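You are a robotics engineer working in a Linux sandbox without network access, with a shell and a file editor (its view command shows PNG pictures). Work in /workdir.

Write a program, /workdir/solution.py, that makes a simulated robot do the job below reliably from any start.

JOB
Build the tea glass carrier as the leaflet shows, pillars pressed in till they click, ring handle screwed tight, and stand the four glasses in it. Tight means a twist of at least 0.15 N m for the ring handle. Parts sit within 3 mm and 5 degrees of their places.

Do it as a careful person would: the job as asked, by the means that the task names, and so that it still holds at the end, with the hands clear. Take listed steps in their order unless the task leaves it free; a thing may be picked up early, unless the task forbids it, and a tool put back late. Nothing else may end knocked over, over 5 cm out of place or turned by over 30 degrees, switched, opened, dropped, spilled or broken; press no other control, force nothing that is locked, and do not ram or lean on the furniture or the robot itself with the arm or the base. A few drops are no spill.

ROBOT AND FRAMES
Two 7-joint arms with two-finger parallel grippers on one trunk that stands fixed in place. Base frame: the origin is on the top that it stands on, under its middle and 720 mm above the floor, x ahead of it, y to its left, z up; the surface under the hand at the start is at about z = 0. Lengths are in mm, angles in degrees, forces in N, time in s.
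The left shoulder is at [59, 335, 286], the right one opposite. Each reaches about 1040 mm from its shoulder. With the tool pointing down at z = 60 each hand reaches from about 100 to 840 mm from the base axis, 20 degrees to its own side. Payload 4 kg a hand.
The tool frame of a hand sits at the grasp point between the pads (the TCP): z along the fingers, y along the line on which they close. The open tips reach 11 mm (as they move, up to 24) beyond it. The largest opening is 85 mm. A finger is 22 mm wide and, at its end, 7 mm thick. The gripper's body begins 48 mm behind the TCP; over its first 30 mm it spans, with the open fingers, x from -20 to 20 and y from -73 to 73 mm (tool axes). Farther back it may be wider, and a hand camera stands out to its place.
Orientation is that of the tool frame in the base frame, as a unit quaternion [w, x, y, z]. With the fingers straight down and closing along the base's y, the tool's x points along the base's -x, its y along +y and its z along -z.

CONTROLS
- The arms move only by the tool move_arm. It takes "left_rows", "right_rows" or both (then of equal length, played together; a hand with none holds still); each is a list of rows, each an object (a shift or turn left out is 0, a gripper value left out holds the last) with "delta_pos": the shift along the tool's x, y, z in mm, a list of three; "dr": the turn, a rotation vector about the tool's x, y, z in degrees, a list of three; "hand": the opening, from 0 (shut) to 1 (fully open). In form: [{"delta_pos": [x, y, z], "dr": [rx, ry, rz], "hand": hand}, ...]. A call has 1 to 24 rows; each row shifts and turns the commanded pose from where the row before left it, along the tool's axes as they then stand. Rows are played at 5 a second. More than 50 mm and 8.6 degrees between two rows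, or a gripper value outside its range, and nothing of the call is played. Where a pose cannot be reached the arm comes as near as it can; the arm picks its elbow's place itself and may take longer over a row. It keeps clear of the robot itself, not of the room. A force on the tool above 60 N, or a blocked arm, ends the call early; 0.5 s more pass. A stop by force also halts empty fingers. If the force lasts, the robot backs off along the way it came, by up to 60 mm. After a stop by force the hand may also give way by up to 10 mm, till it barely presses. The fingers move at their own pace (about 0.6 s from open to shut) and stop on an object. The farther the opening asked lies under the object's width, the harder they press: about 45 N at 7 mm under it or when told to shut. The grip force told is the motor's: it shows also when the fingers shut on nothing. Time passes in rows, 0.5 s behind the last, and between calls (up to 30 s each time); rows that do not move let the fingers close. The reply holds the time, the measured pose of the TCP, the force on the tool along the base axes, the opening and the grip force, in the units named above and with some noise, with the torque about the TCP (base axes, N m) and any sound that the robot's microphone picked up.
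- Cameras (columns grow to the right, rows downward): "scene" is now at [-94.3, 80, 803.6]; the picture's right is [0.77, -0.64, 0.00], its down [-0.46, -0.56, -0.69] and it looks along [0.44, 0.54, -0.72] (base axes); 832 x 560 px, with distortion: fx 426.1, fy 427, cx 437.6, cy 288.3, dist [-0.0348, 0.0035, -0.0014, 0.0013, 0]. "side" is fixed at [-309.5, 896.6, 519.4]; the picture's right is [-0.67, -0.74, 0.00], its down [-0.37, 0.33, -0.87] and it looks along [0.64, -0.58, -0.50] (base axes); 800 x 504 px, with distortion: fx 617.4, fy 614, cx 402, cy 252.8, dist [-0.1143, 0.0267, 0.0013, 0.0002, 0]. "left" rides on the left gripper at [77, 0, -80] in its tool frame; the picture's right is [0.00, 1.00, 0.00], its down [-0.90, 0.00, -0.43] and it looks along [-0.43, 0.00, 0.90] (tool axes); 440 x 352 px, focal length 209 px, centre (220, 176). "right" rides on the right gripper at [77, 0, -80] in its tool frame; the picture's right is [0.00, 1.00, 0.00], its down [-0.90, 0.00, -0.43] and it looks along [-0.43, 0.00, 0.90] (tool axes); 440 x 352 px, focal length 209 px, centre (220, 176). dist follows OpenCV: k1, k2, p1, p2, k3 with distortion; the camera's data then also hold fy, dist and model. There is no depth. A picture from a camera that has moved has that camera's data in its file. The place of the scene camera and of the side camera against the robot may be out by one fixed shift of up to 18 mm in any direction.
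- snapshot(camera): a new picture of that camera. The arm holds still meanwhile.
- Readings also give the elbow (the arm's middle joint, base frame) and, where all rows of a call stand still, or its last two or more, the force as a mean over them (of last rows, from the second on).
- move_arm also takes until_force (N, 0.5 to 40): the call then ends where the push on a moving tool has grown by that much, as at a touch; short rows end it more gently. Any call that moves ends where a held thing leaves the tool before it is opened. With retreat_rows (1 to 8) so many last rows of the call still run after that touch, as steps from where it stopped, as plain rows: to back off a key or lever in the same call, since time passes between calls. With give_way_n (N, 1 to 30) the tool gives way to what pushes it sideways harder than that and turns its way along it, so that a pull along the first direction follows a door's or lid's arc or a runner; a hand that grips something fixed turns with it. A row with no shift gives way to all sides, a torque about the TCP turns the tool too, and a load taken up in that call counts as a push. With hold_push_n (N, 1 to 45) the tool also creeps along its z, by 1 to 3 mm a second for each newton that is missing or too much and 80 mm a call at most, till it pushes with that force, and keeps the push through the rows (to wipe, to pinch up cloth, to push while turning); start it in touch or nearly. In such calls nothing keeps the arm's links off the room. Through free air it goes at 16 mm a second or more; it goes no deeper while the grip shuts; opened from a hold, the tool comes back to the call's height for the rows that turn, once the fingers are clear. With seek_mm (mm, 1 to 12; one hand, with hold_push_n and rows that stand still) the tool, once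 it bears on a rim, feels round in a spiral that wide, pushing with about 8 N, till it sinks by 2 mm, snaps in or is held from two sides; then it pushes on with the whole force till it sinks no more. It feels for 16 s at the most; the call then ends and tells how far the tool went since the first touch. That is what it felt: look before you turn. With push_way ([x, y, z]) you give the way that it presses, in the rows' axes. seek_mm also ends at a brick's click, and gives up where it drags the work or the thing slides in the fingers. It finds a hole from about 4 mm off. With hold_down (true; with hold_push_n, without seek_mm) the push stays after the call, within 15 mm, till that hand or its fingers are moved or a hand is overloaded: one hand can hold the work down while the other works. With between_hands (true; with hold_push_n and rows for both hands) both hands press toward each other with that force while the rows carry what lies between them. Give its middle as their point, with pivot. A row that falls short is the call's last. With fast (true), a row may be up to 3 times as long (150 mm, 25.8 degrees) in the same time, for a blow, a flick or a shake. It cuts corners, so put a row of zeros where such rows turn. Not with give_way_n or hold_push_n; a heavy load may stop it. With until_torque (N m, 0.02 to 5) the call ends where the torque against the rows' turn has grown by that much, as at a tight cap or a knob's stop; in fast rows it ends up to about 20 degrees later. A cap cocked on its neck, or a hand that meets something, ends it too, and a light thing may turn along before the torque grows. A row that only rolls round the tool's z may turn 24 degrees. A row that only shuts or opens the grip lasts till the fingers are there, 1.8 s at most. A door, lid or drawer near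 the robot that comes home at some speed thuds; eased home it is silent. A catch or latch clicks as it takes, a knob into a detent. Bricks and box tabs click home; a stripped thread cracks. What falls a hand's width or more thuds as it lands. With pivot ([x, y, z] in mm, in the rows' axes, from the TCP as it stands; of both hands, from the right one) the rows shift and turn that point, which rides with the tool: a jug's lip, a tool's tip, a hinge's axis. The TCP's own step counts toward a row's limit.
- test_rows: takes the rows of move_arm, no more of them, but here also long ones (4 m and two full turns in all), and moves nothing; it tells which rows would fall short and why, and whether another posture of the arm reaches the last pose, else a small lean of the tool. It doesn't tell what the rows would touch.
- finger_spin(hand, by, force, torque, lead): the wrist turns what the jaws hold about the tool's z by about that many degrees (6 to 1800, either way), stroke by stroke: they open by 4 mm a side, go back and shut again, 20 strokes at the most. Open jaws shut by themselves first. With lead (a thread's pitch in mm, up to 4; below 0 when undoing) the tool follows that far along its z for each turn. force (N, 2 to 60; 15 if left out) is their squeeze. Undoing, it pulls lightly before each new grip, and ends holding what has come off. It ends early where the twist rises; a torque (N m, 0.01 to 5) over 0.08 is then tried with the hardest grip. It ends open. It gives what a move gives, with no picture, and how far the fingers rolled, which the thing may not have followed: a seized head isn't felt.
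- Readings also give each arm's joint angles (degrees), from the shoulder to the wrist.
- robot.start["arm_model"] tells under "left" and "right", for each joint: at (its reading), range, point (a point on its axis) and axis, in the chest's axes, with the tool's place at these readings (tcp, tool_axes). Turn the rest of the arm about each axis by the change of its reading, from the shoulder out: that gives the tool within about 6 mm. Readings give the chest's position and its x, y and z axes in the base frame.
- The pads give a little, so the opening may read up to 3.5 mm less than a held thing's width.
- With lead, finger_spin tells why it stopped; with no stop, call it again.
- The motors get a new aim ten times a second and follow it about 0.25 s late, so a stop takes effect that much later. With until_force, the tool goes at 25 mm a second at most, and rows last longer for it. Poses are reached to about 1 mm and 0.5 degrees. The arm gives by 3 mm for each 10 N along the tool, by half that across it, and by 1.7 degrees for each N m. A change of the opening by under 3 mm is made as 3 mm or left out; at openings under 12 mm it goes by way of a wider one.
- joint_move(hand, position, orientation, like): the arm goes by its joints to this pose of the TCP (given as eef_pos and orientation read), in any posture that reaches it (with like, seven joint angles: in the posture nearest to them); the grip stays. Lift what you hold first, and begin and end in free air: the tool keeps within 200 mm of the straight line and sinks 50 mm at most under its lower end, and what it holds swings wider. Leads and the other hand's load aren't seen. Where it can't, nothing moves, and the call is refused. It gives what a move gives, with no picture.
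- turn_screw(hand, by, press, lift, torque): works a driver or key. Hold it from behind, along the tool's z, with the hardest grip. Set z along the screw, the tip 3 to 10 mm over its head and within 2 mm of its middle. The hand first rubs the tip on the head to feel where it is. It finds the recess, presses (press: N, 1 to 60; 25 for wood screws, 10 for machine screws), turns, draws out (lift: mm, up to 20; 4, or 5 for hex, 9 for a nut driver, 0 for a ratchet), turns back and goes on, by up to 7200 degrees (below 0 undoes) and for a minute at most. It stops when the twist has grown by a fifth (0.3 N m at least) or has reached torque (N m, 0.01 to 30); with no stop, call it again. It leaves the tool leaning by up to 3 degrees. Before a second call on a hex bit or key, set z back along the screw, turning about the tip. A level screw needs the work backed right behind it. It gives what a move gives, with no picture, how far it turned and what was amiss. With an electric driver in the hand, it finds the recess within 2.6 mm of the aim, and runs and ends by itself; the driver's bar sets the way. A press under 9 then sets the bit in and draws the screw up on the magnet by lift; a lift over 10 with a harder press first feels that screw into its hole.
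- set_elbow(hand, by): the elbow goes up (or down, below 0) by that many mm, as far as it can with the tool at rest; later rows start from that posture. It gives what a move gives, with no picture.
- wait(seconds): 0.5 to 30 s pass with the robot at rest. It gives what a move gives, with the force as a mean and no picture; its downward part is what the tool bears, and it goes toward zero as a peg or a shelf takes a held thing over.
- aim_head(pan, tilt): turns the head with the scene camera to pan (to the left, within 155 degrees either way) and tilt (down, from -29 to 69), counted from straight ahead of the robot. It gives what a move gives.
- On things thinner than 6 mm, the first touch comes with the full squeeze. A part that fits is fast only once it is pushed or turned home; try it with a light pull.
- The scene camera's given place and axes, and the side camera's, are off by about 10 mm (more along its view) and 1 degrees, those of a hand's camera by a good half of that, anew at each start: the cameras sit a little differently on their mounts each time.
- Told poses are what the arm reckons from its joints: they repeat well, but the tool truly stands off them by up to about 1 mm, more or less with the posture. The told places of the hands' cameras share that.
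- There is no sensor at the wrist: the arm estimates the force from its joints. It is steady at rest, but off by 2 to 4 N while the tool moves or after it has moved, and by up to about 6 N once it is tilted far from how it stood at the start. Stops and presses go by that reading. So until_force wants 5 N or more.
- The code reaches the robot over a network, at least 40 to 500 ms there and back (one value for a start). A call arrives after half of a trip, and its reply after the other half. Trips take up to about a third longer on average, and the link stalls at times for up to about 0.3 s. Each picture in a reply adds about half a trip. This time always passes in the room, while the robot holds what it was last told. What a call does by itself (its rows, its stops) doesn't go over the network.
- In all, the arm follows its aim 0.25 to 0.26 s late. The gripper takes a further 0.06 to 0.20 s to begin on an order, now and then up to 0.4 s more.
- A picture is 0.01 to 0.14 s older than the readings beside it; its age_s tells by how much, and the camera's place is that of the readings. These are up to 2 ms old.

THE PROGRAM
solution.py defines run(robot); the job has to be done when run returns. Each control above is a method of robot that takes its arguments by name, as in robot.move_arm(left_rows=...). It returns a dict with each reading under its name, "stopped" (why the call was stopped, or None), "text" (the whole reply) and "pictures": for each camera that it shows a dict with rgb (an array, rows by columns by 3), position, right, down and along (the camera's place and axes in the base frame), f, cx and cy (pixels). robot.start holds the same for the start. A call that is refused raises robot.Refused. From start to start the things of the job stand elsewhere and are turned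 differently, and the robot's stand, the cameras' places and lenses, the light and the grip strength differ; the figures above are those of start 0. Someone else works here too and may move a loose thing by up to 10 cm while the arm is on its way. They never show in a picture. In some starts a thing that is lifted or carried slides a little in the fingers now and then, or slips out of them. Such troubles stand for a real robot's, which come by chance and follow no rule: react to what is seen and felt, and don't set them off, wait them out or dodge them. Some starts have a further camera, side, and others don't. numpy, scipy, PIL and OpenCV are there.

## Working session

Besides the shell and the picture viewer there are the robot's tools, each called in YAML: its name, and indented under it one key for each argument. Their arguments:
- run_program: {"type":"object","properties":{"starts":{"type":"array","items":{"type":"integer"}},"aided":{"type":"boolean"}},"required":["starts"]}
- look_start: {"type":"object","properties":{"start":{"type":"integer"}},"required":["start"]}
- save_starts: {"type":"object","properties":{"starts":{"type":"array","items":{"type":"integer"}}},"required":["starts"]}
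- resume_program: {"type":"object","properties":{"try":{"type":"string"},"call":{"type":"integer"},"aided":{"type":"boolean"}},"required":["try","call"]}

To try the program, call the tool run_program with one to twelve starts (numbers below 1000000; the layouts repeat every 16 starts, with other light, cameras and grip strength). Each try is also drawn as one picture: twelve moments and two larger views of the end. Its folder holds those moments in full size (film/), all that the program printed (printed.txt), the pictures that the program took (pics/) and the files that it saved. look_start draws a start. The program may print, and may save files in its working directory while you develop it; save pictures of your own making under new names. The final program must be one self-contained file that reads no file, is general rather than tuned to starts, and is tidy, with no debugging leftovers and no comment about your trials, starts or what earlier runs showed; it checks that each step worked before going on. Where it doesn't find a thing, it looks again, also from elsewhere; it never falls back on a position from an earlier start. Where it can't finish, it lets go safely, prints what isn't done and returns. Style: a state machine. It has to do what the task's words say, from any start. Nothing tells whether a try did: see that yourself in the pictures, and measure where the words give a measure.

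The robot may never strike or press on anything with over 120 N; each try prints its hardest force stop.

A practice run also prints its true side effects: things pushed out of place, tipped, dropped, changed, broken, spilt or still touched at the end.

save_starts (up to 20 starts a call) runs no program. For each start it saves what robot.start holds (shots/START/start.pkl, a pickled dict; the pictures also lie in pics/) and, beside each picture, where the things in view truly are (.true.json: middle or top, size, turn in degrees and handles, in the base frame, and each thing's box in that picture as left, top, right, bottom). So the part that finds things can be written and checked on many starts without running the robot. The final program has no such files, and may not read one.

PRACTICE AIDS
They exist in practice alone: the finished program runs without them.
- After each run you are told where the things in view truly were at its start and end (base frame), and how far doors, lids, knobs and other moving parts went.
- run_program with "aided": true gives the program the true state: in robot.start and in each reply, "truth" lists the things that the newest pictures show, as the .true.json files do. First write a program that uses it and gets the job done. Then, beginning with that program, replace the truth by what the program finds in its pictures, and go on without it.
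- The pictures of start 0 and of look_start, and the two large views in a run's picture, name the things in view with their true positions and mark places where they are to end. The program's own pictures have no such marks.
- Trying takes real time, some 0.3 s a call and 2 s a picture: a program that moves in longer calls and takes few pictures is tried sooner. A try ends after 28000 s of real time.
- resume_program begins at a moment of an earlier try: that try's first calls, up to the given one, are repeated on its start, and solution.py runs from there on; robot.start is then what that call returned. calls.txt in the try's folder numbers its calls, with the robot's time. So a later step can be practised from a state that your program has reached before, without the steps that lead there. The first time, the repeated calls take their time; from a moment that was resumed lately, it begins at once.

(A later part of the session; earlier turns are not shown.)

```bash
cd /workdir && cat src/70_job.py; cat devlib.py
```

```text
# ---------------------------------------------------------------------------------------------
# The job, as a state machine: each state is a method that returns the next one
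# ---------------------------------------------------------------------------------------------

LOOKOUTS = [(420, 290, 400), (420, 140, 400), (380, 450, 400), (330, 250, 440)]
SURVEY = [(110, -130), (-90, -130), (-150, 150), (-20, 150), (130, 150)]        # in the board's frame
WIDER_SURVEY = [(150, 0), (20, -190), (-200, -100), (-220, 60), (-220, 220), (-60, 240), (120, 230), (0, 0)]
SETBACKS_PER_STEP, SETBACKS_IN_ALL = 9, 30


class Job:
    def __init__(self, robot):
        self.robot = robot
        self.arm = Arm(robot, "left")
        self.camera = Camera(self.arm)
        self.scene = self.hand = None
        self.views = []                 # pictures that still show the scene as it is
        self.target = None              # the thing being worked on
        self.kind = None
        self.setbacks = self.all_setbacks = self.strokes = 0

    def run(self, state=None):
        state = state or self.make_room
        while state:
            print('==', state.__name__, self.arm.reply['t'])  # DEV
            try:
                state = state()
            except (Setback, self.robot.Refused) as trouble:
                print(f"Setback: {trouble}.")
                self.setbacks += 1
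                self.all_setbacks += 1
                spent = self.setbacks > SETBACKS_PER_STEP or self.all_setbacks > SETBACKS_IN_ALL
                state = None if state == self.finish else self.finish if spent else self.recover
        self.report()

    def steps_left(self):
        left = list(STEPS)
        for thing in self.scene.mounted if self.scene else ():
            left.remove(thing.shape)
        return left

    def report(self):
        left = [shape.name for shape in self.steps_left()]
        if left:
            print("Not done: " + ", ".join(f"{left.count(name)} x {name}" for name in dict.fromkeys(left)) + ".")
        else:
            print("The carrier is built and the four glasses stand in it.")

    # ----- finding things

    def make_room(self):
        other = Arm(self.robot, "right")
        other.move(other.pose.at_height(max(330, other.pose.p[2])), Pose([330, -330, 360], tool_orientation(-60)))
        return self.find_board

    def overview(self):
        arm = self.arm
        place = self.scene.board([80, 30, 390]) if self.scene else np.array(LOOKOUTS[self.setbacks % len(LOOKOUTS)])
        if arm.flipped:
            arm.unwind(place)
        arm.move(arm.aim.at_height(max(300, arm.aim.p[2])))
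        arm.move(Pose(place, tool_orientation(180)), opening=MAX_OPENING)
        arm.raise_elbow()
        return self.camera.look()

    def find_board(self):
        """Finds the base, sets the camera up on it, and then finds the board and the leaflet."""
        arm, camera = self.arm, Camera(self.arm)
        self.camera = camera
        view = self.overview()
        score, base = spot(view, BASE, BOARD_HEIGHT + BASE_HEIGHT)
        if score < 0.4:
            raise Setback("the base is not in sight")
        self.views = [view]
        bearing = heading(base.p - arm.shoulder)
        for roll, lean in ((-120, 0), (-40, 0), (0, 20), (0, -20), (40, 0), (120, 0)):
            R = tool_orientation(bearing - 180 - roll, spin(bearing)[:2, :2] @ [0, -lean])
            arm.move(Pose(base.p - 175 * R[:, 2], R))
            self.views.append(camera.look())
        base = calibrate(camera, self.views, base)
        print('calibrated', score, base.pose.p, base.support, camera.correction.p)  # DEV
        if base.support < 0.5:
            raise Setback("the pictures of the base do not agree")
        camera.slack = 3
        camera.balance(self.views, base.pose)
        board = fit_pose([view], BOARD, spot(view, BOARD, BOARD_HEIGHT)[1], LEVEL, (8, 5, 3, 2))
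        print('board', board.pose.p, board.pose.yaw, board.support, leaflet_foot(view, board.pose))  # DEV
        if board.support < 0.3 or not within(board.pose.inverse()(base.pose.p), BOARD_HALF):
            raise Setback("the board is not in sight")
        self.scene = Scene(board.pose, leaflet_foot(view, board.pose), base.pose)
        self.hand = Hand(arm, camera, self.scene)
        return self.survey

    def look_at_carrier(self):
        """Finds the carrier again, looks at it from all round, and strikes off what is not in it."""
        scene = self.scene
        self.views = [self.overview()]
        board = fit_pose(self.views, BOARD, spot(self.views[0], BOARD, BOARD_HEIGHT)[1], LEVEL, (8, 5, 3, 2))
        print('board', board.pose.p, board.pose.yaw, board.support)  # DEV
        if board.support > 0.4:
            scene.board = board.pose
        scene.locate_base(self.views[0])
        close = self.hand.look_at(scene.base.p + 50 * UP, 260, 4)
        if not scene.refit_base(close) and not any(scene.locate_base(view) for view in close):
            raise Setback("the carrier is not in sight")
        self.views += close
        scene.review(close)

    def survey(self):
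        """Looks over the whole board and finds all the loose parts anew."""
        scene, hand = self.scene, self.hand
        if not self.views:
            self.look_at_carrier()
        if self.steps_left() and (part := self.part_in_seat()):
            self.target = part
            return {PILLAR: self.press, HANDLE: self.tighten}.get(part.shape, self.check)
        for corner in SURVEY:
            self.views += hand.look_at(scene.board([*corner, 25]), 310, 2)
        scene.loose = []
        scene.search(self.views)
        if any(scene.missing(shape) for shape in STEPS):
            for corner in WIDER_SURVEY:
                self.views += hand.look_at(scene.board([*corner, 25]), 240 + 10 * self.setbacks, 2, self.views)
            scene.search(self.views)
        for t in scene.loose: print('  ', t.shape.name, t.pose.p, round(t.pose.tilt), round(t.score, 2))  # DEV
        return self.choose

    def part_in_seat(self):
        """The part that is next, if it already sits in one of its seats."""
        shape = self.steps_left()[0]
        seats = self.scene.seats(shape, 15 if shape is HANDLE else 360)
        for group in [seats] if shape is HANDLE else ([seat] for seat in seats):
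            if part := self.scene.seated(self.views, shape, group, 7.0 if shape is HANDLE else 3.0):
                return part
        return None

    # ----- moving parts

    def choose(self):
        self.views = []
        if not self.steps_left():
            return self.inspect
        shape = self.steps_left()[0]
        things = [t for t in self.scene.loose if t.shape is shape]
        if not things:
            raise Setback(f"no {shape.name} is in sight")
        things.sort(key=lambda t: (t.score < SURE_SCORE, not t.upright, -t.score))
        first = self.setbacks // 2 % len(things)
        self.target = next((t for t in things[first:-1] if plan(self.hand.space(), t)), things[-1])
        return self.fetch

    def fetch(self):
        hand, thing = self.hand, self.target
        views = hand.look_at(thing.pose.p, 200, 1 if thing.pose.tilt < 1 else 3)
        hand.refit(thing, views)
        found = plan(hand.space(), thing)
        if not found:
            raise Setback(f"the hand finds no way to the {thing.shape.name}")
        grasp, self.kind = found
        print('plan', self.kind.name, grasp)  # DEV
        hand.pick(thing, grasp, views)
        return self.mount if self.kind is Kind.MOUNT else self.put_down

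    def goal(self):
        hand = self.hand
        goal = Errand(hand.space(), hand.held.shape, self.kind).reachable_goal(hand.held.pose, hand.grasp.opening)
        print('goal', goal and (goal.p, round(goal.yaw)))  # DEV
        return goal

    def put_down(self):
        """Puts the held part down on a free spot, or else back where it was."""
        thing = self.target
        pose = self.goal() or thing.pose
        self.hand.set_down(pose)
        thing.pose, thing.moves = pose, thing.moves + 1
        self.scene.loose.append(thing)
        return self.fetch

    def mount(self):
        hand, shape, clicks = self.hand, self.hand.held.shape, self.arm.clicks
        if not (goal := self.goal()):
            raise Setback(f"the hand finds no way to put the {shape.name} in")
        seat = self.scene.base.inverse() * goal
        hand.insert(seat)
        self.target = Thing(shape, seat)
        if shape is HANDLE:
            return self.start_thread
        clicked = shape is not PILLAR or hand.press((8, 6), clicks)
        hand.let_go()
        hand.withdraw()
        return self.check if clicked else self.press

    def press(self):
        """Presses a pillar home by its shoulder, with the fingers shut round its upper pin."""
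        hand, arm, scene = self.hand, self.arm, self.scene
        space = hand.space()
        tools = [Pose(scene.base(self.target.pose([0, 0, 22 + fingertip(6)])), tool_orientation(yaw))
                 for yaw in range(0, 360, 15)]
        tool = min(tools, key=lambda tool: space.cost(tool, 20) + space.effort(tool))
        hand.travel(tool.raised(50), 20)
        arm.move(tool.raised(12))
        arm.settle(tool.raised(12))
        arm.move(tool.raised(3), step=3, until_force=7)
        width = arm.grip(5)
        hand.press((10, 6, 4), arm.clicks)
        high = arm.pose.p[2] - tool.p[2]
        print('pressed', width, high)  # DEV
        arm.release(24)
        hand.withdraw()
        if high > 1.5:
            raise Setback("the pillar does not go home")
        return self.check

    def start_thread(self):
        """Gives the ring handle, still held by its hub, its first turn on the rod."""
        hand, arm = self.hand, self.arm
        hand.twist(np.clip(90 - arm.roll(arm.pose), 90, 210), 6)
        self.target.pose.R = spin((arm.pose * hand.held.pose).yaw - self.scene.base.yaw)
        self.strokes = 0
        hand.let_go(64)
        return self.tighten

    def tighten(self):
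        """Gives the ring handle up to half a turn, holding the ring by its flat sides."""
        hand, arm, scene, ring = self.hand, self.arm, self.scene, self.target

        def tool():
            middle = scene.base * ring.pose.raised(max(0.0, 4 - 0.6 * self.strokes))
            poses = [Pose(middle([0, 0, 13]), tool_orientation(middle.yaw + turn)) for turn in (90, 270)]
            return min(poses, key=lambda pose: abs(arm.roll(pose) + 45))

        if norm((arm.aim.p - tool().p)[:2]) > 6 or arm.flipped:
            hand.travel(tool().raised(60), 64)
        else:
            arm.move(arm.aim.at_height(tool().p[2]), step=10)
        arm.move(tool(), step=12, turn=22, opening=64)
        arm.raise_elbow()
        if not scene.refit_base([self.camera.look().past([scene.base(ring.points)])]):
            raise Setback("the carrier is not where it was")
        arm.settle(tool())
        if not 3 < arm.grip(0) < 11 or self.strokes > 20:
            arm.release(64)
            raise Setback("the ring handle does not sit on its thread")
        before = arm.pose
        tight = hand.twist(90 - arm.roll(before), HOLD_DOWN)
        ring.pose.R = spin(ring.pose.yaw + arm.pose.yaw - before.yaw)
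        self.strokes += 1
        arm.release(64)
        if not tight:
            return self.tighten
        hand.withdraw()
        return self.check

    # ----- checking

    def check(self):
        """Makes sure by sight that the part just put in sits in its place."""
        scene, part = self.scene, self.target
        middle = scene.base(part.pose.p)
        views = self.hand.look_at(middle + 10 * UP, 200, 1)
        scene.mounted.append(part)
        if not scene.refit_base(views) or not scene.seated(views, part.shape, [part.pose]):
            raise Setback(f"the {part.shape.name} does not show in its place")
        self.setbacks = self.hand.variety = 0
        return self.survey if self.views else self.choose

    def inspect(self):
        self.look_at_carrier()
        if self.steps_left():
            raise Setback(f"the {self.steps_left()[0].name} is not in its place")
        return self.finish

    def recover(self):
        """Tries again with what the hand still holds; else frees the hand and looks at everything anew."""
        hand, arm = self.hand, self.arm
        self.views = []
        arm.play([{}] * 4)
        arm.aim = arm.pose
        if not hand:
            return self.find_board
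        hand.variety = min(4.0, 0.8 * (self.setbacks - 1))
        if not hand.holds():
            hand.let_go(max(arm.opening, hand.grasp.opening if hand.grasp else 0))
            hand.withdraw()
            return self.survey
        arm.move(arm.aim.raised(40), step=10)
        view, beyond = hand.look()
        hand.refit_held(view)
        if self.kind is Kind.MOUNT and self.scene.locate_base(beyond) and self.setbacks % 3 and self.goal():
            return self.mount
        self.kind = Kind.LAY if hand.held.shape is PILLAR or self.kind is Kind.LAY else Kind.STAND
        return self.put_down

    def finish(self):
        """Sets down what the hand may still hold, and takes the hand clear."""
        hand, arm = self.hand, self.arm
        arm.aim = arm.pose
        if hand and hand.holds():
            self.kind = Kind.LAY if hand.held.shape is PILLAR else Kind.STAND
            try:
                self.put_down()
            except (Setback, self.robot.Refused):
                arm.move(arm.aim.at_height(0), step=5, until_force=7)
        arm.release(max(arm.opening, hand.grasp.opening if hand and hand.grasp else 0))
        arm.move(arm.aim.at_height(max(320, arm.aim.p[2])))
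        return None


def run(robot):
    Job(robot).run()
# ---- dev hooks
import pickle as _pk
np.set_printoptions(precision=2,suppress=True,linewidth=200)
_N=[0]; _LAST={}
import builtins as _b
def print(*a,**k):
    with open('log.txt','a') as f: _b.print(*a,file=f,**k)
_TN={'pillar':'brass pillar','plate':'teal hole plate','sleeve':'red sleeve','ring handle':'ring handle','glass':'tea glass'}
def _look(self):
    o=self.arm.robot.snapshot(camera=self.arm.side)
    pic=o["pictures"][self.arm.side]
    v=View(self,pic,self.arm.pose,self.arm.opening)
    v.truth=o.get('truth'); v.n=_N[0]
    h=_LAST.get('hand');h=h and h.held
    _pk.dump(dict(pic=pic,tool=(v.tool.p,v.tool.R),opening=v.opening,truth=o.get('truth'),corr=(self.correction.p,self.correction.R),t=self.arm.reply['t'],gain=self.gain,joints=self.arm.read('joint angles'),held=h and (h.shape.name,h.pose.p,h.pose.R)),open('view%03d.pkl'%_N[0],'wb'))
    _N[0]+=1
    return v
Camera.look=_look
def _err(view,shape,pose):
    T=[t for t in view.truth or [] if t['name']==_TN[shape.name]]
    if not T: return ''
    t=min(T,key=lambda t:norm(t['centre']-pose.p))
    return 'v%d true-est %s tilt %s/%.1f'%(view.n,np.round(t['centre']-pose.p,1),t.get('tilt'),pose.tilt)
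_rh=Hand.refit_held
def _rh2(self,view):
    _LAST['hand']=self;r=_rh(self,view);print('     ',_err(view,self.held.shape,view.tool*self.held.pose),'moved %.1f'%r);return r
Hand.refit_held=_rh2
_rf=Hand.refit
def _rf2(self,thing,views):
    _LAST['hand']=self
    try: _rf(self,thing,views)
    finally: views and print('     ',_err(views[-1],thing.shape,thing.pose))
Hand.refit=_rf2
_pl=Arm.play
def _pl2(self,rows,**o):
    r=_pl(self,rows,**o)
    if 'heard' in r['text'] and 'snap' not in r['text']: print('HEARD',r['t'],r['text'].split('heard')[1][:80])
    return r
Arm.play=_pl2
_choose=Job.choose
def _dump(self):
    P=lambda p:(p.p.tolist(),p.R.tolist());sc=self.scene
    d=dict(t=self.arm.reply['t'],corr=P(self.camera.correction),gain=self.camera.gain.tolist(),board=P(sc.board),leaflet=sc.leaflet,base=P(sc.base),
           loose=[(t.shape.name,P(t.pose)) for t in sc.loose],mounted=[(t.shape.name,P(t.pose)) for t in sc.mounted],model=self.robot.start.get('arm_model'))
    open('state%02d%s.txt'%(len(sc.mounted),'_%d'%self.all_setbacks if self.setbacks else ''),'w').write(repr(d))
    return _choose(self)
_dump.__name__='choose';Job.choose=_dump
```

```bash
cd /workdir && cat src/30_camera.py src/40_square.py src/45_search.py
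```

```text
# ---------------------------------------------------------------------------------------------
# Pictures
# ---------------------------------------------------------------------------------------------

class Camera:
    """The hand camera, with its corrections for colour and for how it sits on its mount."""

    def __init__(self, arm):
        self.arm = arm
        self.correction = Pose()
        self.gain = np.ones(3, np.float32)
        self.slack = 16             # pixels by which the fingers may be off their computed outline

    def look(self):
        picture = self.arm.robot.snapshot(camera=self.arm.side)["pictures"][self.arm.side]
        return View(self, picture, self.arm.pose, self.arm.opening)

    def balance(self, views, base):
        """Sets the gain so that the cork discs of the base show in their known colour."""
        cork = base(np.vstack([SEAT_OFFSET * c + 8 * circle(8) for c in CORNERS]))
        seen = np.vstack([v.sample(v.rgb, cork)[v.sees(cork)] for v in views])
        self.gain = (CORK_COLOUR / np.median(seen, axis=0)).astype(np.float32)


def kept(method):
    """Keeps what a method of a view returns, for as long as the camera's settings stay."""
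    @wraps(method)
    def keeping(view, *args):
        key = (method.__name__, args, view.camera.slack, tuple(view.camera.gain))
        if key not in view.store:
            view.store[key] = method(view, *args)
        return view.store[key]
    return keeping


class View:
    """One picture, with its projection and the colour measures that tell the parts apart."""

    MIXES = {"light": (0, 1, 0), "teal": (-1, 0, 1), "brass": (0, 0.66, -1), "red": (1, -2, 1)}

    def __init__(self, camera, picture, tool, opening):
        self.camera, self.tool, self.opening = camera, tool, opening
        axes = Rotation.from_matrix(np.c_[picture["right"], picture["down"], picture["along"]]).as_matrix()
        self.told = Pose(picture["position"], axes)
        self.focal = float(picture["f"])
        self.centre = np.array([picture["cx"], picture["cy"]]) - 0.5
        self.rgb = cv2.GaussianBlur(np.asarray(picture["rgb"], np.float32), (0, 0), 0.6)
        self.hiders = list(tool(hand_outline(opening)))
        self.store = {}

    def past(self, bodies):
        """The same view, in which these bodies (each a set of points) hide what lies behind them."""
        view = copy.copy(self)
        view.hiders, view.store = self.hiders + bodies, {}
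        return view

    @property
    def pose(self):
        return self.told * self.camera.correction

    def project(self, points):
        pose = self.pose
        local = (points - pose.p) @ pose.R
        return local[..., :2] / np.maximum(local[..., 2:], 1.0) * self.focal + self.centre

    def on_level(self, pixel, z):
        """Where the ray through a pixel meets the level z."""
        ray = self.pose.R @ np.r_[(np.asarray(pixel) - self.centre) / self.focal, 1]
        return self.pose.p + ray * (z - self.pose.p[2]) / ray[2]

    def sample(self, image, points):
        return sample(image, self.project(points))

    def sees(self, points):
        return self.sample(self.free(), points) > 0.99

    @kept
    def free(self):
        """1 where the hand does not hide the scene."""
        mask = np.zeros(self.rgb.shape[:2], np.uint8)
        for piece in self.hiders:
            pixels = np.clip(self.project(piece), -4000, 4000).round().astype(np.int32)
            cv2.fillConvexPoly(mask, cv2.convexHull(pixels), 1)
        mask = cv2.dilate(mask, cv2.getStructuringElement(cv2.MORPH_ELLIPSE, (2 * self.camera.slack + 1,) * 2))
        return np.pad(1.0 - mask[2:-2, 2:-2], 2).astype(np.float32)

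    @kept
    def measure(self, name):
        """A picture in which the material of this name stands out."""
        rgb = self.rgb * self.camera.gain
        if name == "clear":
            return 70 * np.log(rgb.mean(2) + 20)
        return rgb @ np.array(self.MIXES[name], np.float32)

    @kept
    def mask(self, name):
        """From 0 to 1: how surely each pixel shows the teal plate, brass or the red sleeve."""
        red, green, blue = np.moveaxis(self.rgb * self.camera.gain, 2, 0)
        if name == "teal":
            return np.clip(((green + blue) / 2 - red) / (green + 12) / 0.2 - 0.8, 0, 1)
        if name == "brass":
            return np.clip((self.measure(name) - 0.04 * green - 4) / 10, 0, 1) * (red > green)
        return np.clip((self.measure(name) - 0.2 * red - 10) / 14, 0, 1) * (red > blue)

    @kept
    def grain(self, name, blur):
        """The direction of the edges (as a doubled angle, fading where they are weak), and free()."""
        image = self.measure(name) if name == "clear" else 40 * self.mask(name)
        gx, gy = (cv2.Sobel(image, cv2.CV_32F, *order, scale=1 / 8) for order in ((1, 0), (0, 1)))
        xx, yy, xy = (cv2.GaussianBlur(p, (0, 0), blur) for p in (gx * gx, gy * gy, gx * gy))
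        weight = self.free() / (xx + yy + 3)
        return np.dstack([(xx - yy) * weight, 2 * xy * weight, self.free()])


def hand_outline(opening):
    """Convex pieces that cover what the hand camera sees of the hand."""
    tip, half = fingertip(opening), opening / 2
    finger = [[(x, y, z) for x in (-11, 11) for y, z in
               ((half, tip), (half + 7, tip), (half + 14, tip - 9), (half + 14, tip - 38), (half, tip - 38))],
              [(x, y, z) for x in (-17, 17) for y, z in
               ((half + 1, tip - 38), (half + 31, tip - 46), (72, -85), (10, -85), (min(half + 1, 12), -66))]]
    palm = [(x, y, z) for x in (-20, 20) for y, z in ((-26, -47), (26, -47), (40, -85), (0, -85), (-40, -85))]
    return np.array(finger + (np.array(finger) * [1, -1, 1]).tolist() + [palm], float)


def sample(image, pixels):
    """The image's values at these (column, row) places; 0 outside the picture."""
    flat = np.asarray(pixels, np.float32).reshape(-1, 2)
    padded = np.zeros((-len(flat) % 1024 + len(flat) or 1024, 2), np.float32)
    padded[:len(flat)] = flat
    values = cv2.remap(image, padded.reshape(-1, 1024, 2), None, cv2.INTER_LINEAR)
    return values.reshape((-1,) + image.shape[2:])[:len(flat)].reshape(pixels.shape[:-1] + image.shape[2:])


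def level_grid(centre, half, cell, z):
    """A square of points on the level z; rows run along x and columns along y."""
    steps = np.arange(-half, half + cell / 2, cell)
    x, y = np.meshgrid(centre[0] + steps, centre[1] + steps, indexing="ij")
    return np.dstack([x, y, np.full_like(x, z)])


def spot(view, shape, z):
    """The best match of the board, the base or the plate with its top on the level z: (score, pose)."""
    cell = 5.0 if shape is BOARD else 3.0
    grid = level_grid(view.on_level(view.centre, z), 450, cell, z)
    free, teal = view.sample(view.free(), grid), view.sample(view.mask("teal"), grid)
    light, warm = view.measure("light"), -view.measure("teal")
    image = view.sample({BOARD: np.clip(warm / 20 - 0.5, 0, 1), BASE: light / (light.mean() + 1),
                         PLATE: view.mask("teal")}[shape], grid)
    patch = level_grid((0, 0), cell * round(1.3 * shape.size / cell), cell, 0)

    def mean(values, mask):
        return cv2.filter2D(values * free, -1, mask.astype(np.float32) / mask.sum(), borderType=cv2.BORDER_CONSTANT)

    best = (0.0, Pose())
    for yaw in np.arange(-45, 45, 2.5 if shape is BOARD else 5):
        masks = shape.pattern(patch @ spin(yaw))
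        shown = [np.maximum(mean(1, m), 0.01) for m in masks]
        high, low = (mean(image, m) / s for m, s in zip(masks, shown))
        scatter = sum(mean(image ** 2, m) / s for m, s in zip(masks, shown)) - high ** 2 - low ** 2
        score = (high - low) / np.sqrt(abs(scatter) + (high - low) ** 2 + 0.02) * np.sqrt(np.minimum(*shown))
        if shape is BASE:
            score *= mean(teal, masks[1]) < 0.1
        at = np.unravel_index(score.argmax(), score.shape)
        if score[at] > best[0]:
            best = (float(score[at]), Pose(grid[at], spin(yaw)))
    return best


def leaflet_foot(view, board):
    """How far behind the board's middle the leaflet's white lower edge meets the table."""
    steps = np.arange(BOARD_HALF[0] + 15, BOARD_HALF[0] + 130)
    x, y = np.meshgrid(steps, np.linspace(-190, 190, 40), indexing="ij")
    white = np.median(view.sample(view.rgb.min(2), board(np.dstack([x, y, 0 * x - BOARD_HEIGHT]))), axis=1)
    rise = white[4:] - white[:-4]
    return float(steps[np.argmax(rise > 0.7 * rise.max()) + 2])


def nearest_views(views, point, count=5):
    showing = [v for v in views if v.sees(point + 30 * SIDES).mean() > 0.4]
    return sorted(showing, key=lambda v: norm(v.pose.p - point))[:count]


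def shows_colour(views, shape, points):
    """For each point, the share of the views in which the shape's colour shows near it."""
    grown = np.ones((15, 15), np.uint8)
    shown = sum(v.sample(cv2.dilate(v.mask(shape.measure), grown) * v.free(), points) for v in views)
    return shown / (sum(v.sample(v.free(), points) for v in views) + 0.5)


def rim_shows(views, pose):
    """The share of a glass's rim that shows as a thin dark line, which the edge of an empty hole does not."""
    shown = seen = 0
    for view in views:
        pixels = view.project(pose(GLASS.radius * circle(36) + GLASS.half * UP))
        normals = unit(np.roll(pixels, 1, 0) - np.roll(pixels, -1, 0))[:, ::-1] * [1, -1]
        profile = sample(view.measure("clear"), pixels[:, None] + np.linspace(-4, 4, 17)[:, None] * normals[:, None])
        depth = (np.minimum(profile[:, :-10], profile[:, 10:]) - profile[:, 5:-5]).max(1)
        free = sample(view.free(), pixels) > 0.99
        shown, seen = shown + (free & (depth > 6)).sum(), seen + free.sum()
    return shown / (seen + 4)


def best_guesses(views, shape, rests, places):
    """Tries the resting poses at all these places; yields (score, pose) for the best of each patch."""
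    patches = np.floor((places - places.min(0)) / 90).astype(int) @ [1, 100, 0]
    for patch in np.unique(patches):
        here = places[patches == patch]
        middle = here.mean(0)
        near = nearest_views(views, middle + 25 * UP)
        for rest in rests if len(near) > 1 else ():
            scores = agreement(near, shape, rest.shifted(middle), here - middle, 1.6)
            for _ in range(4 if shape is PILLAR else 2):
                best = here[scores.argmax()]
                yield scores.max(), rest.shifted(best)
                scores[np.linalg.norm(here - best, axis=1) < 2 * shape.radius] = -1


# ---------------------------------------------------------------------------------------------
# What is known of the scene
# ---------------------------------------------------------------------------------------------

class Thing:
    def __init__(self, shape, pose, score=1.0):
        self.shape, self.pose, self.score = shape, pose, score
        self.moves = 0              # how often the hand has set it down

    @property
    def points(self):
        return self.pose(self.shape.skin)

    @property
    def upright(self):
        return self.pose.tilt < 12 or self.shape is PLATE

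    @property
    def frame(self):
        """The axes against which grasps are given; a fallen thing's top lies toward their x."""
        if self.upright:
            return self.pose.R
        if self.shape is HANDLE:
            across = self.pose.R[:, 1] * np.sign(self.pose.R[:, 1] @ np.cross(UP, self.pose.axis))
            return np.c_[unit(np.cross(across, UP)), across, unit(np.cross(np.cross(across, UP), across))]
        return spin(heading(self.pose.axis))


class Scene:
    def __init__(self, board, leaflet, base):
        self.board, self.leaflet, self.base = board, leaflet, base
        self.loose = []
        self.mounted = []           # things with their poses in the base's frame

    def things(self):
        return (self.loose + [Thing(BASE, self.base)] +
                [Thing(t.shape, self.base * t.pose) for t in self.mounted])

    def floor(self, points):
        """The height of the board or the table under these points."""
        return BOARD_HEIGHT * within(self.board.inverse()(points), BOARD_HALF)

    def level(self, points):
        """The height of whatever a thing would rest on at these points."""
        local, z = self.board.inverse()(points), self.floor(points)
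        for middle, half, height in [RACK] + RAILS:
            z = np.where(within(local - [*middle, 0], half), BOARD_HEIGHT + height, z)
        for thing in self.things():
            if thing.shape in (BASE, PLATE):
                z = np.where(within(thing.pose.inverse()(points), SQUARE), np.maximum(z, round(thing.pose.p[2])), z)
        return z

    def before_leaflet(self, points):
        """How far these points are in front of the leaflet's face."""
        x, y, z = np.moveaxis(self.board.inverse()(points), -1, 0)
        lean = np.radians(LEAFLET_LEAN)
        front = (self.leaflet - x) * np.cos(lean) + (z + BOARD_HEIGHT) * np.sin(lean)
        return np.maximum(front, abs(y) - LEAFLET_HALF_WIDTH)

    def obstacles(self, without=None):
        leaflet = Pose([self.leaflet, 0, -BOARD_HEIGHT], rotation([0, LEAFLET_LEAN - 90, 0]))
        fixed = [rectangle_edge(BOARD_HALF, 70)[:, 0],
                 leaflet(rectangle_points((LEAFLET_LENGTH / 2, LEAFLET_HALF_WIDTH), 11) + [LEAFLET_LENGTH / 2, 0, 0])]
        fixed += [block_points(*block, 8) for block in [RACK] + RAILS]
        fixed += [block_points(*block, 17) - BOARD_HEIGHT * UP for block in TEA_THINGS]
        return np.vstack([self.board(np.vstack(fixed))] + [t.points for t in self.things() if t is not without])

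    def seats(self, shape, step=15):
        """The free places of this part, as poses in the base's frame."""
        places = {PILLAR: SOCKET_OFFSET * SIDES + (PILLAR.half - PIN_LENGTH) * UP, PLATE: [PLATE_LEVEL * UP],
                  SLEEVE: [(PLATE_LEVEL + SLEEVE.half) * UP], HANDLE: [(SLEEVE_LEVEL + HANDLE.half) * UP],
                  GLASS: SEAT_OFFSET * CORNERS + GLASS.half * UP}[shape]
        taken = [t.pose.p for t in self.mounted if t.shape is shape]
        return [Pose(p, spin(yaw)) for p in places if all(norm(p - q) > 20 for q in taken)
                for yaw in range(0, 360, max(step, 90) if shape is PLATE else step)]

    def missing(self, shape):
        """How many things of this shape are not accounted for."""
        return STEPS.count(shape) - sum(t.shape is shape for t in self.loose + self.mounted)

    def refit_base(self, views):
        """Measures the carrier's place again, by the plate once that is on; returns whether it is there."""
        mark = next((t for t in self.mounted if t.shape is PLATE), Thing(BASE, Pose()))
        above = [self.base(t.points) for t in self.mounted if t.pose.p[2] > mark.pose.p[2] or t.shape is GLASS]
        sighting = fit_pose([v.past(above) for v in views], mark.shape, self.base * mark.pose, LEVEL, (6, 3, 2))
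        print('base', sighting.pose.p, '%.2f sup %.2f n %d' % (sighting.pose.yaw, sighting.support, sighting.seen))  # DEV
        if sighting.support > 0.45:
            self.base = sighting.pose * mark.pose.inverse()
        return sighting.support > 0.45

    def locate_base(self, view):
        """Finds the carrier, also where it has been moved; returns whether it did."""
        if self.refit_base([view]):
            return True
        known = self.base
        shape, level = (PLATE, PLATE_LEVEL) if any(t.shape is PLATE for t in self.mounted) else (BASE, 0)
        for floor in (BOARD_HEIGHT, 0):
            _, top = spot(view, shape, floor + BASE_HEIGHT + level)
            self.base = Pose(top.p - level * UP, spin(known.yaw + wrapped(4 * (top.yaw - known.yaw)) / 4))
            if self.refit_base([view]):
                return True
        self.base = known
        return False

    def seated(self, views, shape, seats, within_mm=3.0):
        """The part, in the base's frame, if the pictures show it in one of these seats."""
        near = nearest_views(views, self.base(seats[0].p))
        if not near:
            return None
        seat = max(seats, key=lambda seat: agreement_at(near, shape, self.base * seat))
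        pose = self.base * seat
        seen = fit_pose(near, shape, pose, (1, 1, within_mm / 2, 1.5, 1.5, 6)).pose
        print('seated?', shape.name, len(near), seen.p - pose.p, 'tilt %.1f score %.2f' % (seen.tilt, agreement_at(near, shape, seen)))  # DEV
        shows = rim_shows(near, seen) > 0.33 if shape is GLASS else agreement_at(near, shape, seen) > 0.3
        if shape is GLASS: print('rim %.2f' % rim_shows(near, seen))  # DEV
        if shows and norm(seen.p - pose.p) < within_mm and seen.tilt < 5:
            return Thing(shape, Pose(seat.p, spin(seen.yaw - self.base.yaw)))
        return None

    def review(self, views):
        """Strikes off the mounted parts that the pictures do not show.

        The plate vouches for the pillars, and the ring handle for all that it holds down.
        """
        shapes = [t.shape for t in self.mounted]
        hidden = (PILLAR, PLATE, SLEEVE) if HANDLE in shapes else (PILLAR,) if PLATE in shapes else ()
        self.mounted = [t for t in self.mounted if t.shape in hidden or self.seated(views, t.shape, [t.pose])]

    def fits_in(self, thing):
        """Whether a thing could really rest like this."""
        shape, points = thing.shape, thing.points
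        above = points[:, 2] - self.level(points)
        if np.percentile(above, 8) < (-12 if shape is PILLAR and thing.upright else -4) or above.min() > 5:
            return False
        if 15 < thing.pose.tilt < 65 and cdist(points[points[:, 2] > thing.pose.p[2]], self.obstacles()).min() > 12:
            return False
        if any(within(self.board.inverse()(points) - [*middle, 0], half).mean() > 0.3 for middle, half, _ in TEA_THINGS):
            return False
        others = self.things()
        return (self.before_leaflet(points).min() > -7 and
                sum(shape.contains(thing.pose.inverse()(t.points), 2.5).sum() for t in others) < 12 and
                not any(t.shape is shape and norm(t.pose.p - thing.pose.p) < 1.6 * shape.radius for t in others))

    def find_plate(self, views):
        """Adds the plate to the loose things, however it lies."""
        best = Sighting(None, 0.4, 0)
        for view, z in itertools.product(sorted(views, key=lambda v: -v.mask("teal").sum())[:4:3] + views[:1], (22, 70)):
            guess = spot(view, PLATE, z)[1]
            if len(near := nearest_views(views, guess.p, 8)) > 1 and self.before_leaflet(guess.p) > 30:
                sighting = fit_pose(near, PLATE, guess, (10, 10, 15, 10, 10, 6), (14, 10, 6, 4, 3, 2))
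                best = max(best, sighting, key=lambda s: s.support)
        if best.pose:
            flat = Pose(best.pose.p, spin(best.pose.yaw))
            flat = flat.at_height(self.level(flat(PLATE.skin)).max() + PLATE_THICKNESS)
            print('plate', best.pose.p, '%.1f %.2f' % (best.pose.tilt, best.support), flat.p)  # DEV
            self.loose.append(Thing(PLATE, flat if best.pose.tilt < 1.5 and norm(flat.p - best.pose.p) < 2 else best.pose))

    def search(self, views):
        """Looks in the pictures for all that is not accounted for."""
        if self.missing(PLATE):
            self.find_plate(views)
        for shape in (PILLAR, SLEEVE, HANDLE, GLASS):
            if self.missing(shape):
                self.find(views, shape)

    def find(self, views, shape):
        """Adds the missing things of this shape to the loose ones, as far as the pictures bear them out."""
        grid = level_grid(self.board.p, 340, 3.5 if shape is GLASS else 2.5, 0).reshape(-1, 3)
        grid = grid[(self.before_leaflet(grid) > -5) & within(self.board.inverse()(grid), np.add(BOARD_HALF, 130))]
        levels = self.level(grid + np.vstack([0 * UP, shape.half / 2 * SIDES])[:, None])
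        candidates = []
        for tilts in shape.tilts:
            guesses = []
            for level in np.unique(levels):
                places = grid[(levels == level).any(0)] + level * UP
                if shape is PILLAR and tilts == (0,) and level > BOARD_HEIGHT:
                    places = places - PIN_LENGTH * UP
                if shape is not GLASS:
                    places = places[shows_colour(views, shape, places + shape.half * UP * (0.4 if tilts[0] else 1)) > 0.4]
                if len(places):
                    guesses += best_guesses(views, shape, shape.rests(tilts), places)
            candidates += self.fit_guesses(views, shape, guesses)
            least = LEAST_SCORE if tilts is shape.tilts[-1] else SURE_SCORE
            for thing in sorted(candidates, key=lambda t: -t.score):
                if self.missing(shape) and thing.score > least and self.fits_in(thing):
                    self.loose.append(thing)
            if not self.missing(shape):
                break

    def fit_guesses(self, views, shape, guesses):
        """The things that the best of these guesses give when they are fitted to the pictures."""
        tried, fitted = [], []
        for score, pose in sorted(guesses, key=lambda guess: -guess[0]):
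            if score < 0.15 or len(tried) == 10 * self.missing(shape) + 10:
                break
            if sum(norm(pose.p - p) < 1.5 * shape.radius for p in tried) < 4 and self.before_leaflet(pose.p) > 0:
                tried.append(pose.p)
                near = nearest_views(views, pose.p)
                if len(near) > 1:
                    sighting = fit_pose(near, shape, pose, LEVEL if pose.tilt < 1 else LOOSE)
                    fitted.append(Thing(shape, sighting.pose, agreement_at(near, shape, sighting.pose)))
        return fitted
```

```bash
cd /workdir && cat src/35_shapes.py; cat st.py mkresume.py jj.py lg.sh
```

```text
# ---------------------------------------------------------------------------------------------
# Shapes. An outline is an array of (point, direction along the edge, direction outward), in the
# shape's own frame and for an eye in that frame; the shape's measure falls going outward.
# ---------------------------------------------------------------------------------------------

INWARD = np.array([[1], [1], [-1]])


def round_edge(centre, radius, count):
    radial = circle(count)
    return np.stack([centre + radius * radial, np.cross(UP, radial), radial], axis=1)


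def straight_edge(start, end, outward, count):
    points = np.linspace(start, end, 2 * count + 1)[1::2]
    return np.stack(np.broadcast_arrays(points, unit(end - start), outward), axis=1)


def rectangle_edge(half, count):
    corners = CORNERS * [*half, 0]
    return np.vstack([straight_edge(corners[k - 1], corners[k], SIDES[k], count) for k in range(4)])


def rectangle_points(half, spacing):
    x, y = np.meshgrid(*(np.linspace(-h, h, int(2 * h / spacing) + 2) for h in half))
    return np.c_[x.ravel(), y.ravel(), np.zeros(x.size)]


def block_points(middle, half, height, spacing):
    """Points on the top and the sides of a block that stands on the level 0."""
    top = rectangle_points(half, spacing)
    rim = top[~within(top, np.subtract(half, 1))]
    return np.vstack([top] + [rim - drop * UP for drop in np.arange(spacing, height, spacing)]) + [*middle, height]


def within(points, half):
    return (abs(points[..., :2]) < half).all(-1)


def in_discs(points, radius):
    return np.linalg.norm(abs(points[..., :2]) - SEAT_OFFSET, axis=-1) < radius


class Board:
    """Like the base and the plate, it has its origin in the middle of its top."""
    name, measure, size = "board", "light", 235

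    @staticmethod
    def pattern(points):
        """Where it shows its colour and where it does not."""
        inside = within(points, BOARD_HALF)
        return inside & ~within(points, np.subtract(BOARD_HALF, 15)), ~inside & within(points, np.add(BOARD_HALF, 15))

    @staticmethod
    def outline(eye):
        return rectangle_edge(BOARD_HALF, 30)


class Base:
    name, measure, size = "base", "light", 84
    skin = np.vstack([rectangle_points((SQUARE, SQUARE), 9)] +
                     [ROD_RADIUS * SIDES + z * UP for z in np.linspace(0, ROD_HEIGHT, 20)])

    @staticmethod
    def pattern(points):
        cork = in_discs(points, CORK_RADIUS)
        return cork, within(points, SQUARE) & ~cork

    @staticmethod
    def outline(eye):
        corks = [round_edge(SEAT_OFFSET * c, CORK_RADIUS, 28) for c in CORNERS]
        sockets = [round_edge(SOCKET_OFFSET * s, SOCKET_RADIUS, 10) * INWARD for s in SIDES]
        return np.vstack(corks + sockets)


class Plate:
    name, measure, size, radius = "plate", "teal", 84, SQUARE
    skin = np.vstack([[p for p in rectangle_points((SQUARE, SQUARE), 9) if not in_discs(p, BIG_HOLE_RADIUS)],
                      rectangle_edge((SQUARE, SQUARE), 10)[:, 0] - PLATE_THICKNESS * UP])

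    @staticmethod
    def pattern(points):
        body = within(points, SQUARE) & ~in_discs(points, BIG_HOLE_RADIUS)
        return body, ~body & within(points, SQUARE + 9)

    @staticmethod
    def outline(eye):
        edges = np.vstack([round_edge(SEAT_OFFSET * c, BIG_HOLE_RADIUS, 28) * INWARD for c in CORNERS] +
                          [rectangle_edge((SQUARE, SQUARE), 12)])
        wall_shows = ((eye - edges[:, 0]) * edges[:, 2]).sum(1) > 0
        edges[wall_shows, 0, 2] -= PLATE_THICKNESS
        return edges


class Turned:
    """A part made of cones (low z, low radius, high z, high radius), with its origin at mid-length."""

    def __init__(self, name, measure, cones, tilts):
        self.name, self.measure, self.cones = name, measure, cones
        self.tilts = tilts          # at rest, the likeliest group first
        self.half = -cones[0][0]
        self.radius = max(max(r0, r1) for _, r0, _, r1 in cones)

    def pieces(self, eye):
        for z0, r0, z1, r1 in self.cones:
            slope, bearing = (r1 - r0) / (z1 - z0), heading(eye)
            limit = (r0 + slope * (eye[2] - z0)) / max(norm(eye[:2]), 1e-6)
            for z, r, end_shows in ((z0, r0, eye[2] < z0), (z1, r1, eye[2] > z1)):
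                edge = round_edge(z * UP, r, int(10 + r))
                side_shows = edge[:, 2] @ spin(bearing)[:, 0] > limit
                edge[:, 2] += (z - (z0 + z1) / 2) / (z1 - z0) * UP * side_shows[:, None]
                yield edge if self.measure == "clear" and z == z1 else edge[side_shows != end_shows]
            for sign in (-1, 1) if abs(limit) < 1 else ():
                out = spin(bearing + sign * np.degrees(np.arccos(limit)))[:, 0]
                length = (z1 - z0) * np.sqrt(1 - unit(eye)[2] ** 2)
                yield straight_edge(r0 * out + z0 * UP, r1 * out + z1 * UP, out, int(length / 5 + 1))

    def contains(self, points, margin=0.4):
        r, z = np.hypot(points[..., 0], points[..., 1]), points[..., 2]
        return np.any([(abs(2 * z - z0 - z1) < z1 - z0 - margin) & (r < np.interp(z, (z0, z1), (r0, r1)) - margin)
                       for z0, r0, z1, r1 in self.cones], axis=0)

    def outline(self, eye):
        edges = np.vstack(list(self.pieces(eye)))
        if self.measure == "clear":
            return edges
        rays = edges[:, :1] + np.linspace(-60, 60, 49)[:, None] * unit(edges[:, :1] - eye)
        return edges[~self.contains(rays).any(1)]

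    @cached_property
    def skin(self):
        """Points that cover the surface."""
        return np.vstack([r * circle(int(6 + r / 2)) + z * UP for z0, r0, z1, r1 in self.cones
                          for z, r in np.linspace((z0, r0), (z1, r1), int((z1 - z0) / 9 + 2))])

    def resting(self, tilt, bearing):
        """Its pose when it rests on the origin, with its top tilted toward the bearing."""
        pose = Pose(R=spin(bearing) @ rotation([0, tilt, 0]))
        return pose.raised(-pose(self.skin)[:, 2].min())

    def rests(self, tilts):
        return [self.resting(tilt, bearing) for tilt in tilts
                for bearing in range(0, 360 if tilt else 180 if self is HANDLE else 1, 15)]


class Handle(Turned):
    """The hub with the ring on top of it, in its yz plane."""

    RING_Z, RING_RADIUS, WIRE_RADIUS = 6.5, 19.0, 3.3

    def wire(self, count):
        radial = circle(count)[:, [2, 0, 1]]
        return self.RING_Z * UP + self.RING_RADIUS * radial, np.cross([1, 0, 0], radial)

    def pieces(self, eye):
        yield from super().pieces(eye)
        middle, along = self.wire(28)
        across = unit(np.cross(along, middle - eye))
        for out in (across, -across):
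            yield np.stack([middle + self.WIRE_RADIUS * out, along, out], axis=1)

    def contains(self, points, margin=0.4):
        off_ring = np.hypot(points[..., 1], points[..., 2] - self.RING_Z) - self.RING_RADIUS
        return super().contains(points, margin) | (np.hypot(off_ring, points[..., 0]) < self.WIRE_RADIUS - margin)

    @cached_property
    def skin(self):
        middle, _ = self.wire(16)
        return np.vstack([Turned.skin.func(self)] + [middle + [x, 0, 0] for x in (-3.5, 3.5)] +
                         [middle + self.WIRE_RADIUS * unit(middle - self.RING_Z * UP)])


BOARD, BASE, PLATE = Board(), Base(), Plate()
PILLAR = Turned("pillar", "brass", [(-28.5, 3, -26.5, 4.3), (-26.5, 4.3, -19, 4.3), (-19, 7, 22, 7),
                                    (22, 3, 26.5, 3), (26.5, 3, 28.5, 1.3)], [(0,), (90,)])
SLEEVE = Turned("sleeve", "red", [(-25, 9, -23, 11), (-23, 11, 23, 11), (23, 11, 25, 9)], [(90, 0)])
HANDLE = Handle("ring handle", "brass", [(-30, 12.5, -14.7, 12.5)], [(103, 91, 0)])
GLASS = Turned("glass", "clear", [(-42.5, 20, 42.5, 27)], [(0,), (85, 45)])
STEPS = [PILLAR] * 4 + [PLATE, SLEEVE, HANDLE] + [GLASS] * 4


# ---------------------------------------------------------------------------------------------
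# Matching shapes to pictures
# ---------------------------------------------------------------------------------------------

Trace = namedtuple("Trace", "points pixels normals expected")
Sighting = namedtuple("Sighting", "pose support seen")
LEAST_SCORE, SURE_SCORE = 0.33, 0.43        # of agreement()


def seen_outline(view, shape, pose):
    """A shape's outline points, with their pixels and outward unit normals in the picture."""
    edges = shape.outline(pose.inverse()(view.pose.p))
    pixels, along, outward = (view.project(pose(edges[:, 0] + 0.2 * d)) for d in (0, edges[:, 1], edges[:, 2]))
    normals = unit(along - pixels)[:, ::-1] * [1, -1]
    return edges[:, 0], pixels, normals * np.where((normals * (outward - pixels)).sum(1) < 0, -1, 1)[:, None]


def doubled(normals):
    return np.c_[normals[:, 0] ** 2 - normals[:, 1] ** 2, 2 * normals[:, 0] * normals[:, 1]]


def agreement(views, shape, pose, shifts, blur):
    """For each shift of the pose: how well the edges in the pictures run along the shape's outline."""
    total, seen, expected = 0.0, 0.0, 0
    for view in views:
        points, _, normals = seen_outline(view, shape, pose)
        grain = view.sample(view.grain(shape.measure, blur), pose(points) + shifts[:, None])
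        total = total + np.einsum("snk,nk->s", grain[..., :2], doubled(normals))
        seen, expected = seen + grain[..., 2].sum(1), expected + len(points)
    return total / (seen + 0.2 * expected)


def agreement_at(views, shape, pose):
    return float(agreement(views, shape, pose, np.zeros((1, 3)), 1.0)[0])


def trace_outline(view, shape, pose, reach):
    """Looks for a shape's outline up to reach pixels to either side of where it is expected."""
    points, pixels, normals = seen_outline(view, shape, pose)
    offsets = np.arange(-reach - 1, reach + 1.01, 0.5)
    across = pixels[:, None] + offsets[:, None] * normals[:, None]
    if shape.measure == "clear":
        strength = np.einsum("nok,nk->no", sample(view.grain("clear", 1.0), across)[..., :2], doubled(normals))
        strength, floor = strength * (1 - 0.3 * (offsets / reach) ** 2), 0.25
    else:
        profile = sample(view.measure(shape.measure), across)
        strength, offsets, floor = profile[:, :-3] - profile[:, 3:], offsets[:-3] + 0.75, 4.0
    best = np.clip(strength.argmax(1), 1, strength.shape[1] - 2)
    before, peak, after = (strength[np.arange(len(best)), best + k] for k in (-1, 0, 1))
    shift = offsets[best] + 0.25 * (after - before) / np.maximum(2 * peak - before - after, 1e-6)
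    seen = sample(view.free(), pixels) > 0.99
    found = seen & (peak >= np.maximum(before, after)) & (peak > floor)
    return Trace(points[found], (pixels + shift[:, None] * normals)[found], normals[found], int(seen.sum()))


def fit_outlines(views, shape, place, spread, reaches):
    """Fits the parameters x of the shape's pose place(x, view), from 0 and with about this spread.

    Also returns the share of the visible outline points that were found in place, and their number.
    """
    spread = np.asarray(spread, float)
    x = np.zeros(len(spread))
    for reach in reaches:
        traces = [trace_outline(v, shape, place(x, v), reach) for v in views]

        def misses(x):
            return np.concatenate([((v.project(place(x, v)(t.points)) - t.pixels) * t.normals).sum(1)
                                   for v, t in zip(views, traces)])

        now = misses(x)
        slopes = np.array([(misses(x + 0.01 * step) - now) / 0.01 for step in np.diag(spread)]).T
        change = np.zeros(len(x))
        for _ in range(6):
            weights = 1 / (1 + ((now + slopes @ change) / max(0.4, reach / 5)) ** 2)
            change = -np.linalg.solve(slopes.T * weights @ slopes + np.eye(len(x)),
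                                      slopes.T * weights @ now + x / spread)
        x = x + change * spread
    seen = sum(t.expected for t in traces)
    return x, float((abs(misses(x)) < 1.0).sum() / max(seen, 1)), seen


LEVEL = (6, 6, 0.05, 0.05, 0.05, 4)         # spreads of a part that is known to rest flat at its height
LOOSE = (6, 6, 3, 6, 6, 6)


def fit_pose(views, shape, pose, spread, reaches=(5, 3, 2, 2)):
    x, support, seen = fit_outlines(views, shape, lambda x, view: pose.nudged(x), spread, reaches)
    return Sighting(pose.nudged(x), support, seen)


def calibrate(camera, views, base):
    """Finds the camera's mount from several views of the base, and returns the base's sighting."""
    start = camera.correction

    def place(x, view):
        camera.correction = start.nudged(x[6:])
        return base.nudged(x[:6])

    spread = (8, 8, 0.1, 0.01, 0.01, 3, 6, 6, 6, 0.8, 0.8, 0.8)
    x, support, seen = fit_outlines(views, BASE, place, spread, (12, 12, 8, 4, 2, 2))
    return Sighting(place(x, None), support, seen)


# offline: scenes from recorded states
import pickle,glob,sys,time,numpy as np
import lib
from lib import *
np.set_printoptions(precision=1,suppress=True,linewidth=200)
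SH={s.name:s for s in STEPS}
class FakeRobot:
    Refused=RuntimeError
    def __init__(s): s.start=pickle.load(open('shots/0/start.pkl','rb'))
Arm.can_reach=lambda *a:True
LOG=[];lib.print=lambda *a:LOG.append(a)
def load(f):
    S=eval(open(f).read())
    sc=Scene(Pose(*S['board']),S['leaflet'],Pose(*S['base']))
    sc.loose=[Thing(SH[n],Pose(*p)) for n,p in S['loose']];sc.mounted=[Thing(SH[n],Pose(*p)) for n,p in S['mounted']]
    arm=Arm(FakeRobot(),'left');arm.aim=Pose([400,225,200],tool_orientation(170))
    return sc,arm
import sys,subprocess
run,n=sys.argv[1],int(sys.argv[2])
txt=open(f'runs/{run}/state{n:02d}.txt').read();t=eval(txt)['t']
call=[l.split()[0] for l in open(f'runs/{run}/calls.txt') if abs(float(l.split()[1])-t)<0.06][0]
open('t_resume.py','w').write('_S='+txt+'''
def run(robot):
    robot.start.setdefault('arm_model',_S['model'])
    job=Job(robot);SH={s.name:s for s in STEPS}
    job.camera.correction=Pose(*_S['corr']);job.camera.gain=np.array(_S['gain'],np.float32);job.camera.slack=3
    sc=job.scene=Scene(Pose(*_S['board']),_S['leaflet'],Pose(*_S['base']))
    sc.loose=[Thing(SH[n],Pose(*p)) for n,p in _S['loose']];sc.mounted=[Thing(SH[n],Pose(*p)) for n,p in _S['mounted']]
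    job.hand=Hand(job.arm,job.camera,sc)
    job.run(job.choose)
''')
subprocess.run(['python3','build.py','devlib.py','t_resume.py']+sys.argv[3:]);print('call',call)
import pickle,glob,sys,numpy as np
from lib import *
np.set_printoptions(precision=0,suppress=True,linewidth=200)
r,a,b=sys.argv[1],float(sys.argv[2]),float(sys.argv[3])
for f in sorted(glob.glob(f'runs/{r}/view*.pkl')):
    d=pickle.load(open(f,'rb'));j=d['joints']
    if a<=d['t']<=b: print(f[-7:-4],d['t'],d['tool'][0],tool_angles(d['tool'][1]),j,'elbow z %.0f'%(286+420.8*np.cos(np.radians(j[1]))))
#!/bin/sh
d=${1:-$(ls -d runs/* | tail -1)}
sed 's/stopped in row \([0-9]*\) (left hand): the force on the tool changed by as much as was asked[^[]*/TOUCH\1 /; s/Grasp(station=array//; s/stopped in row \([0-9]*\) (left hand): the torque grew.*/TORQUE\1/' $d/log.txt | grep -v '^== choose' | cut -c1-160
```

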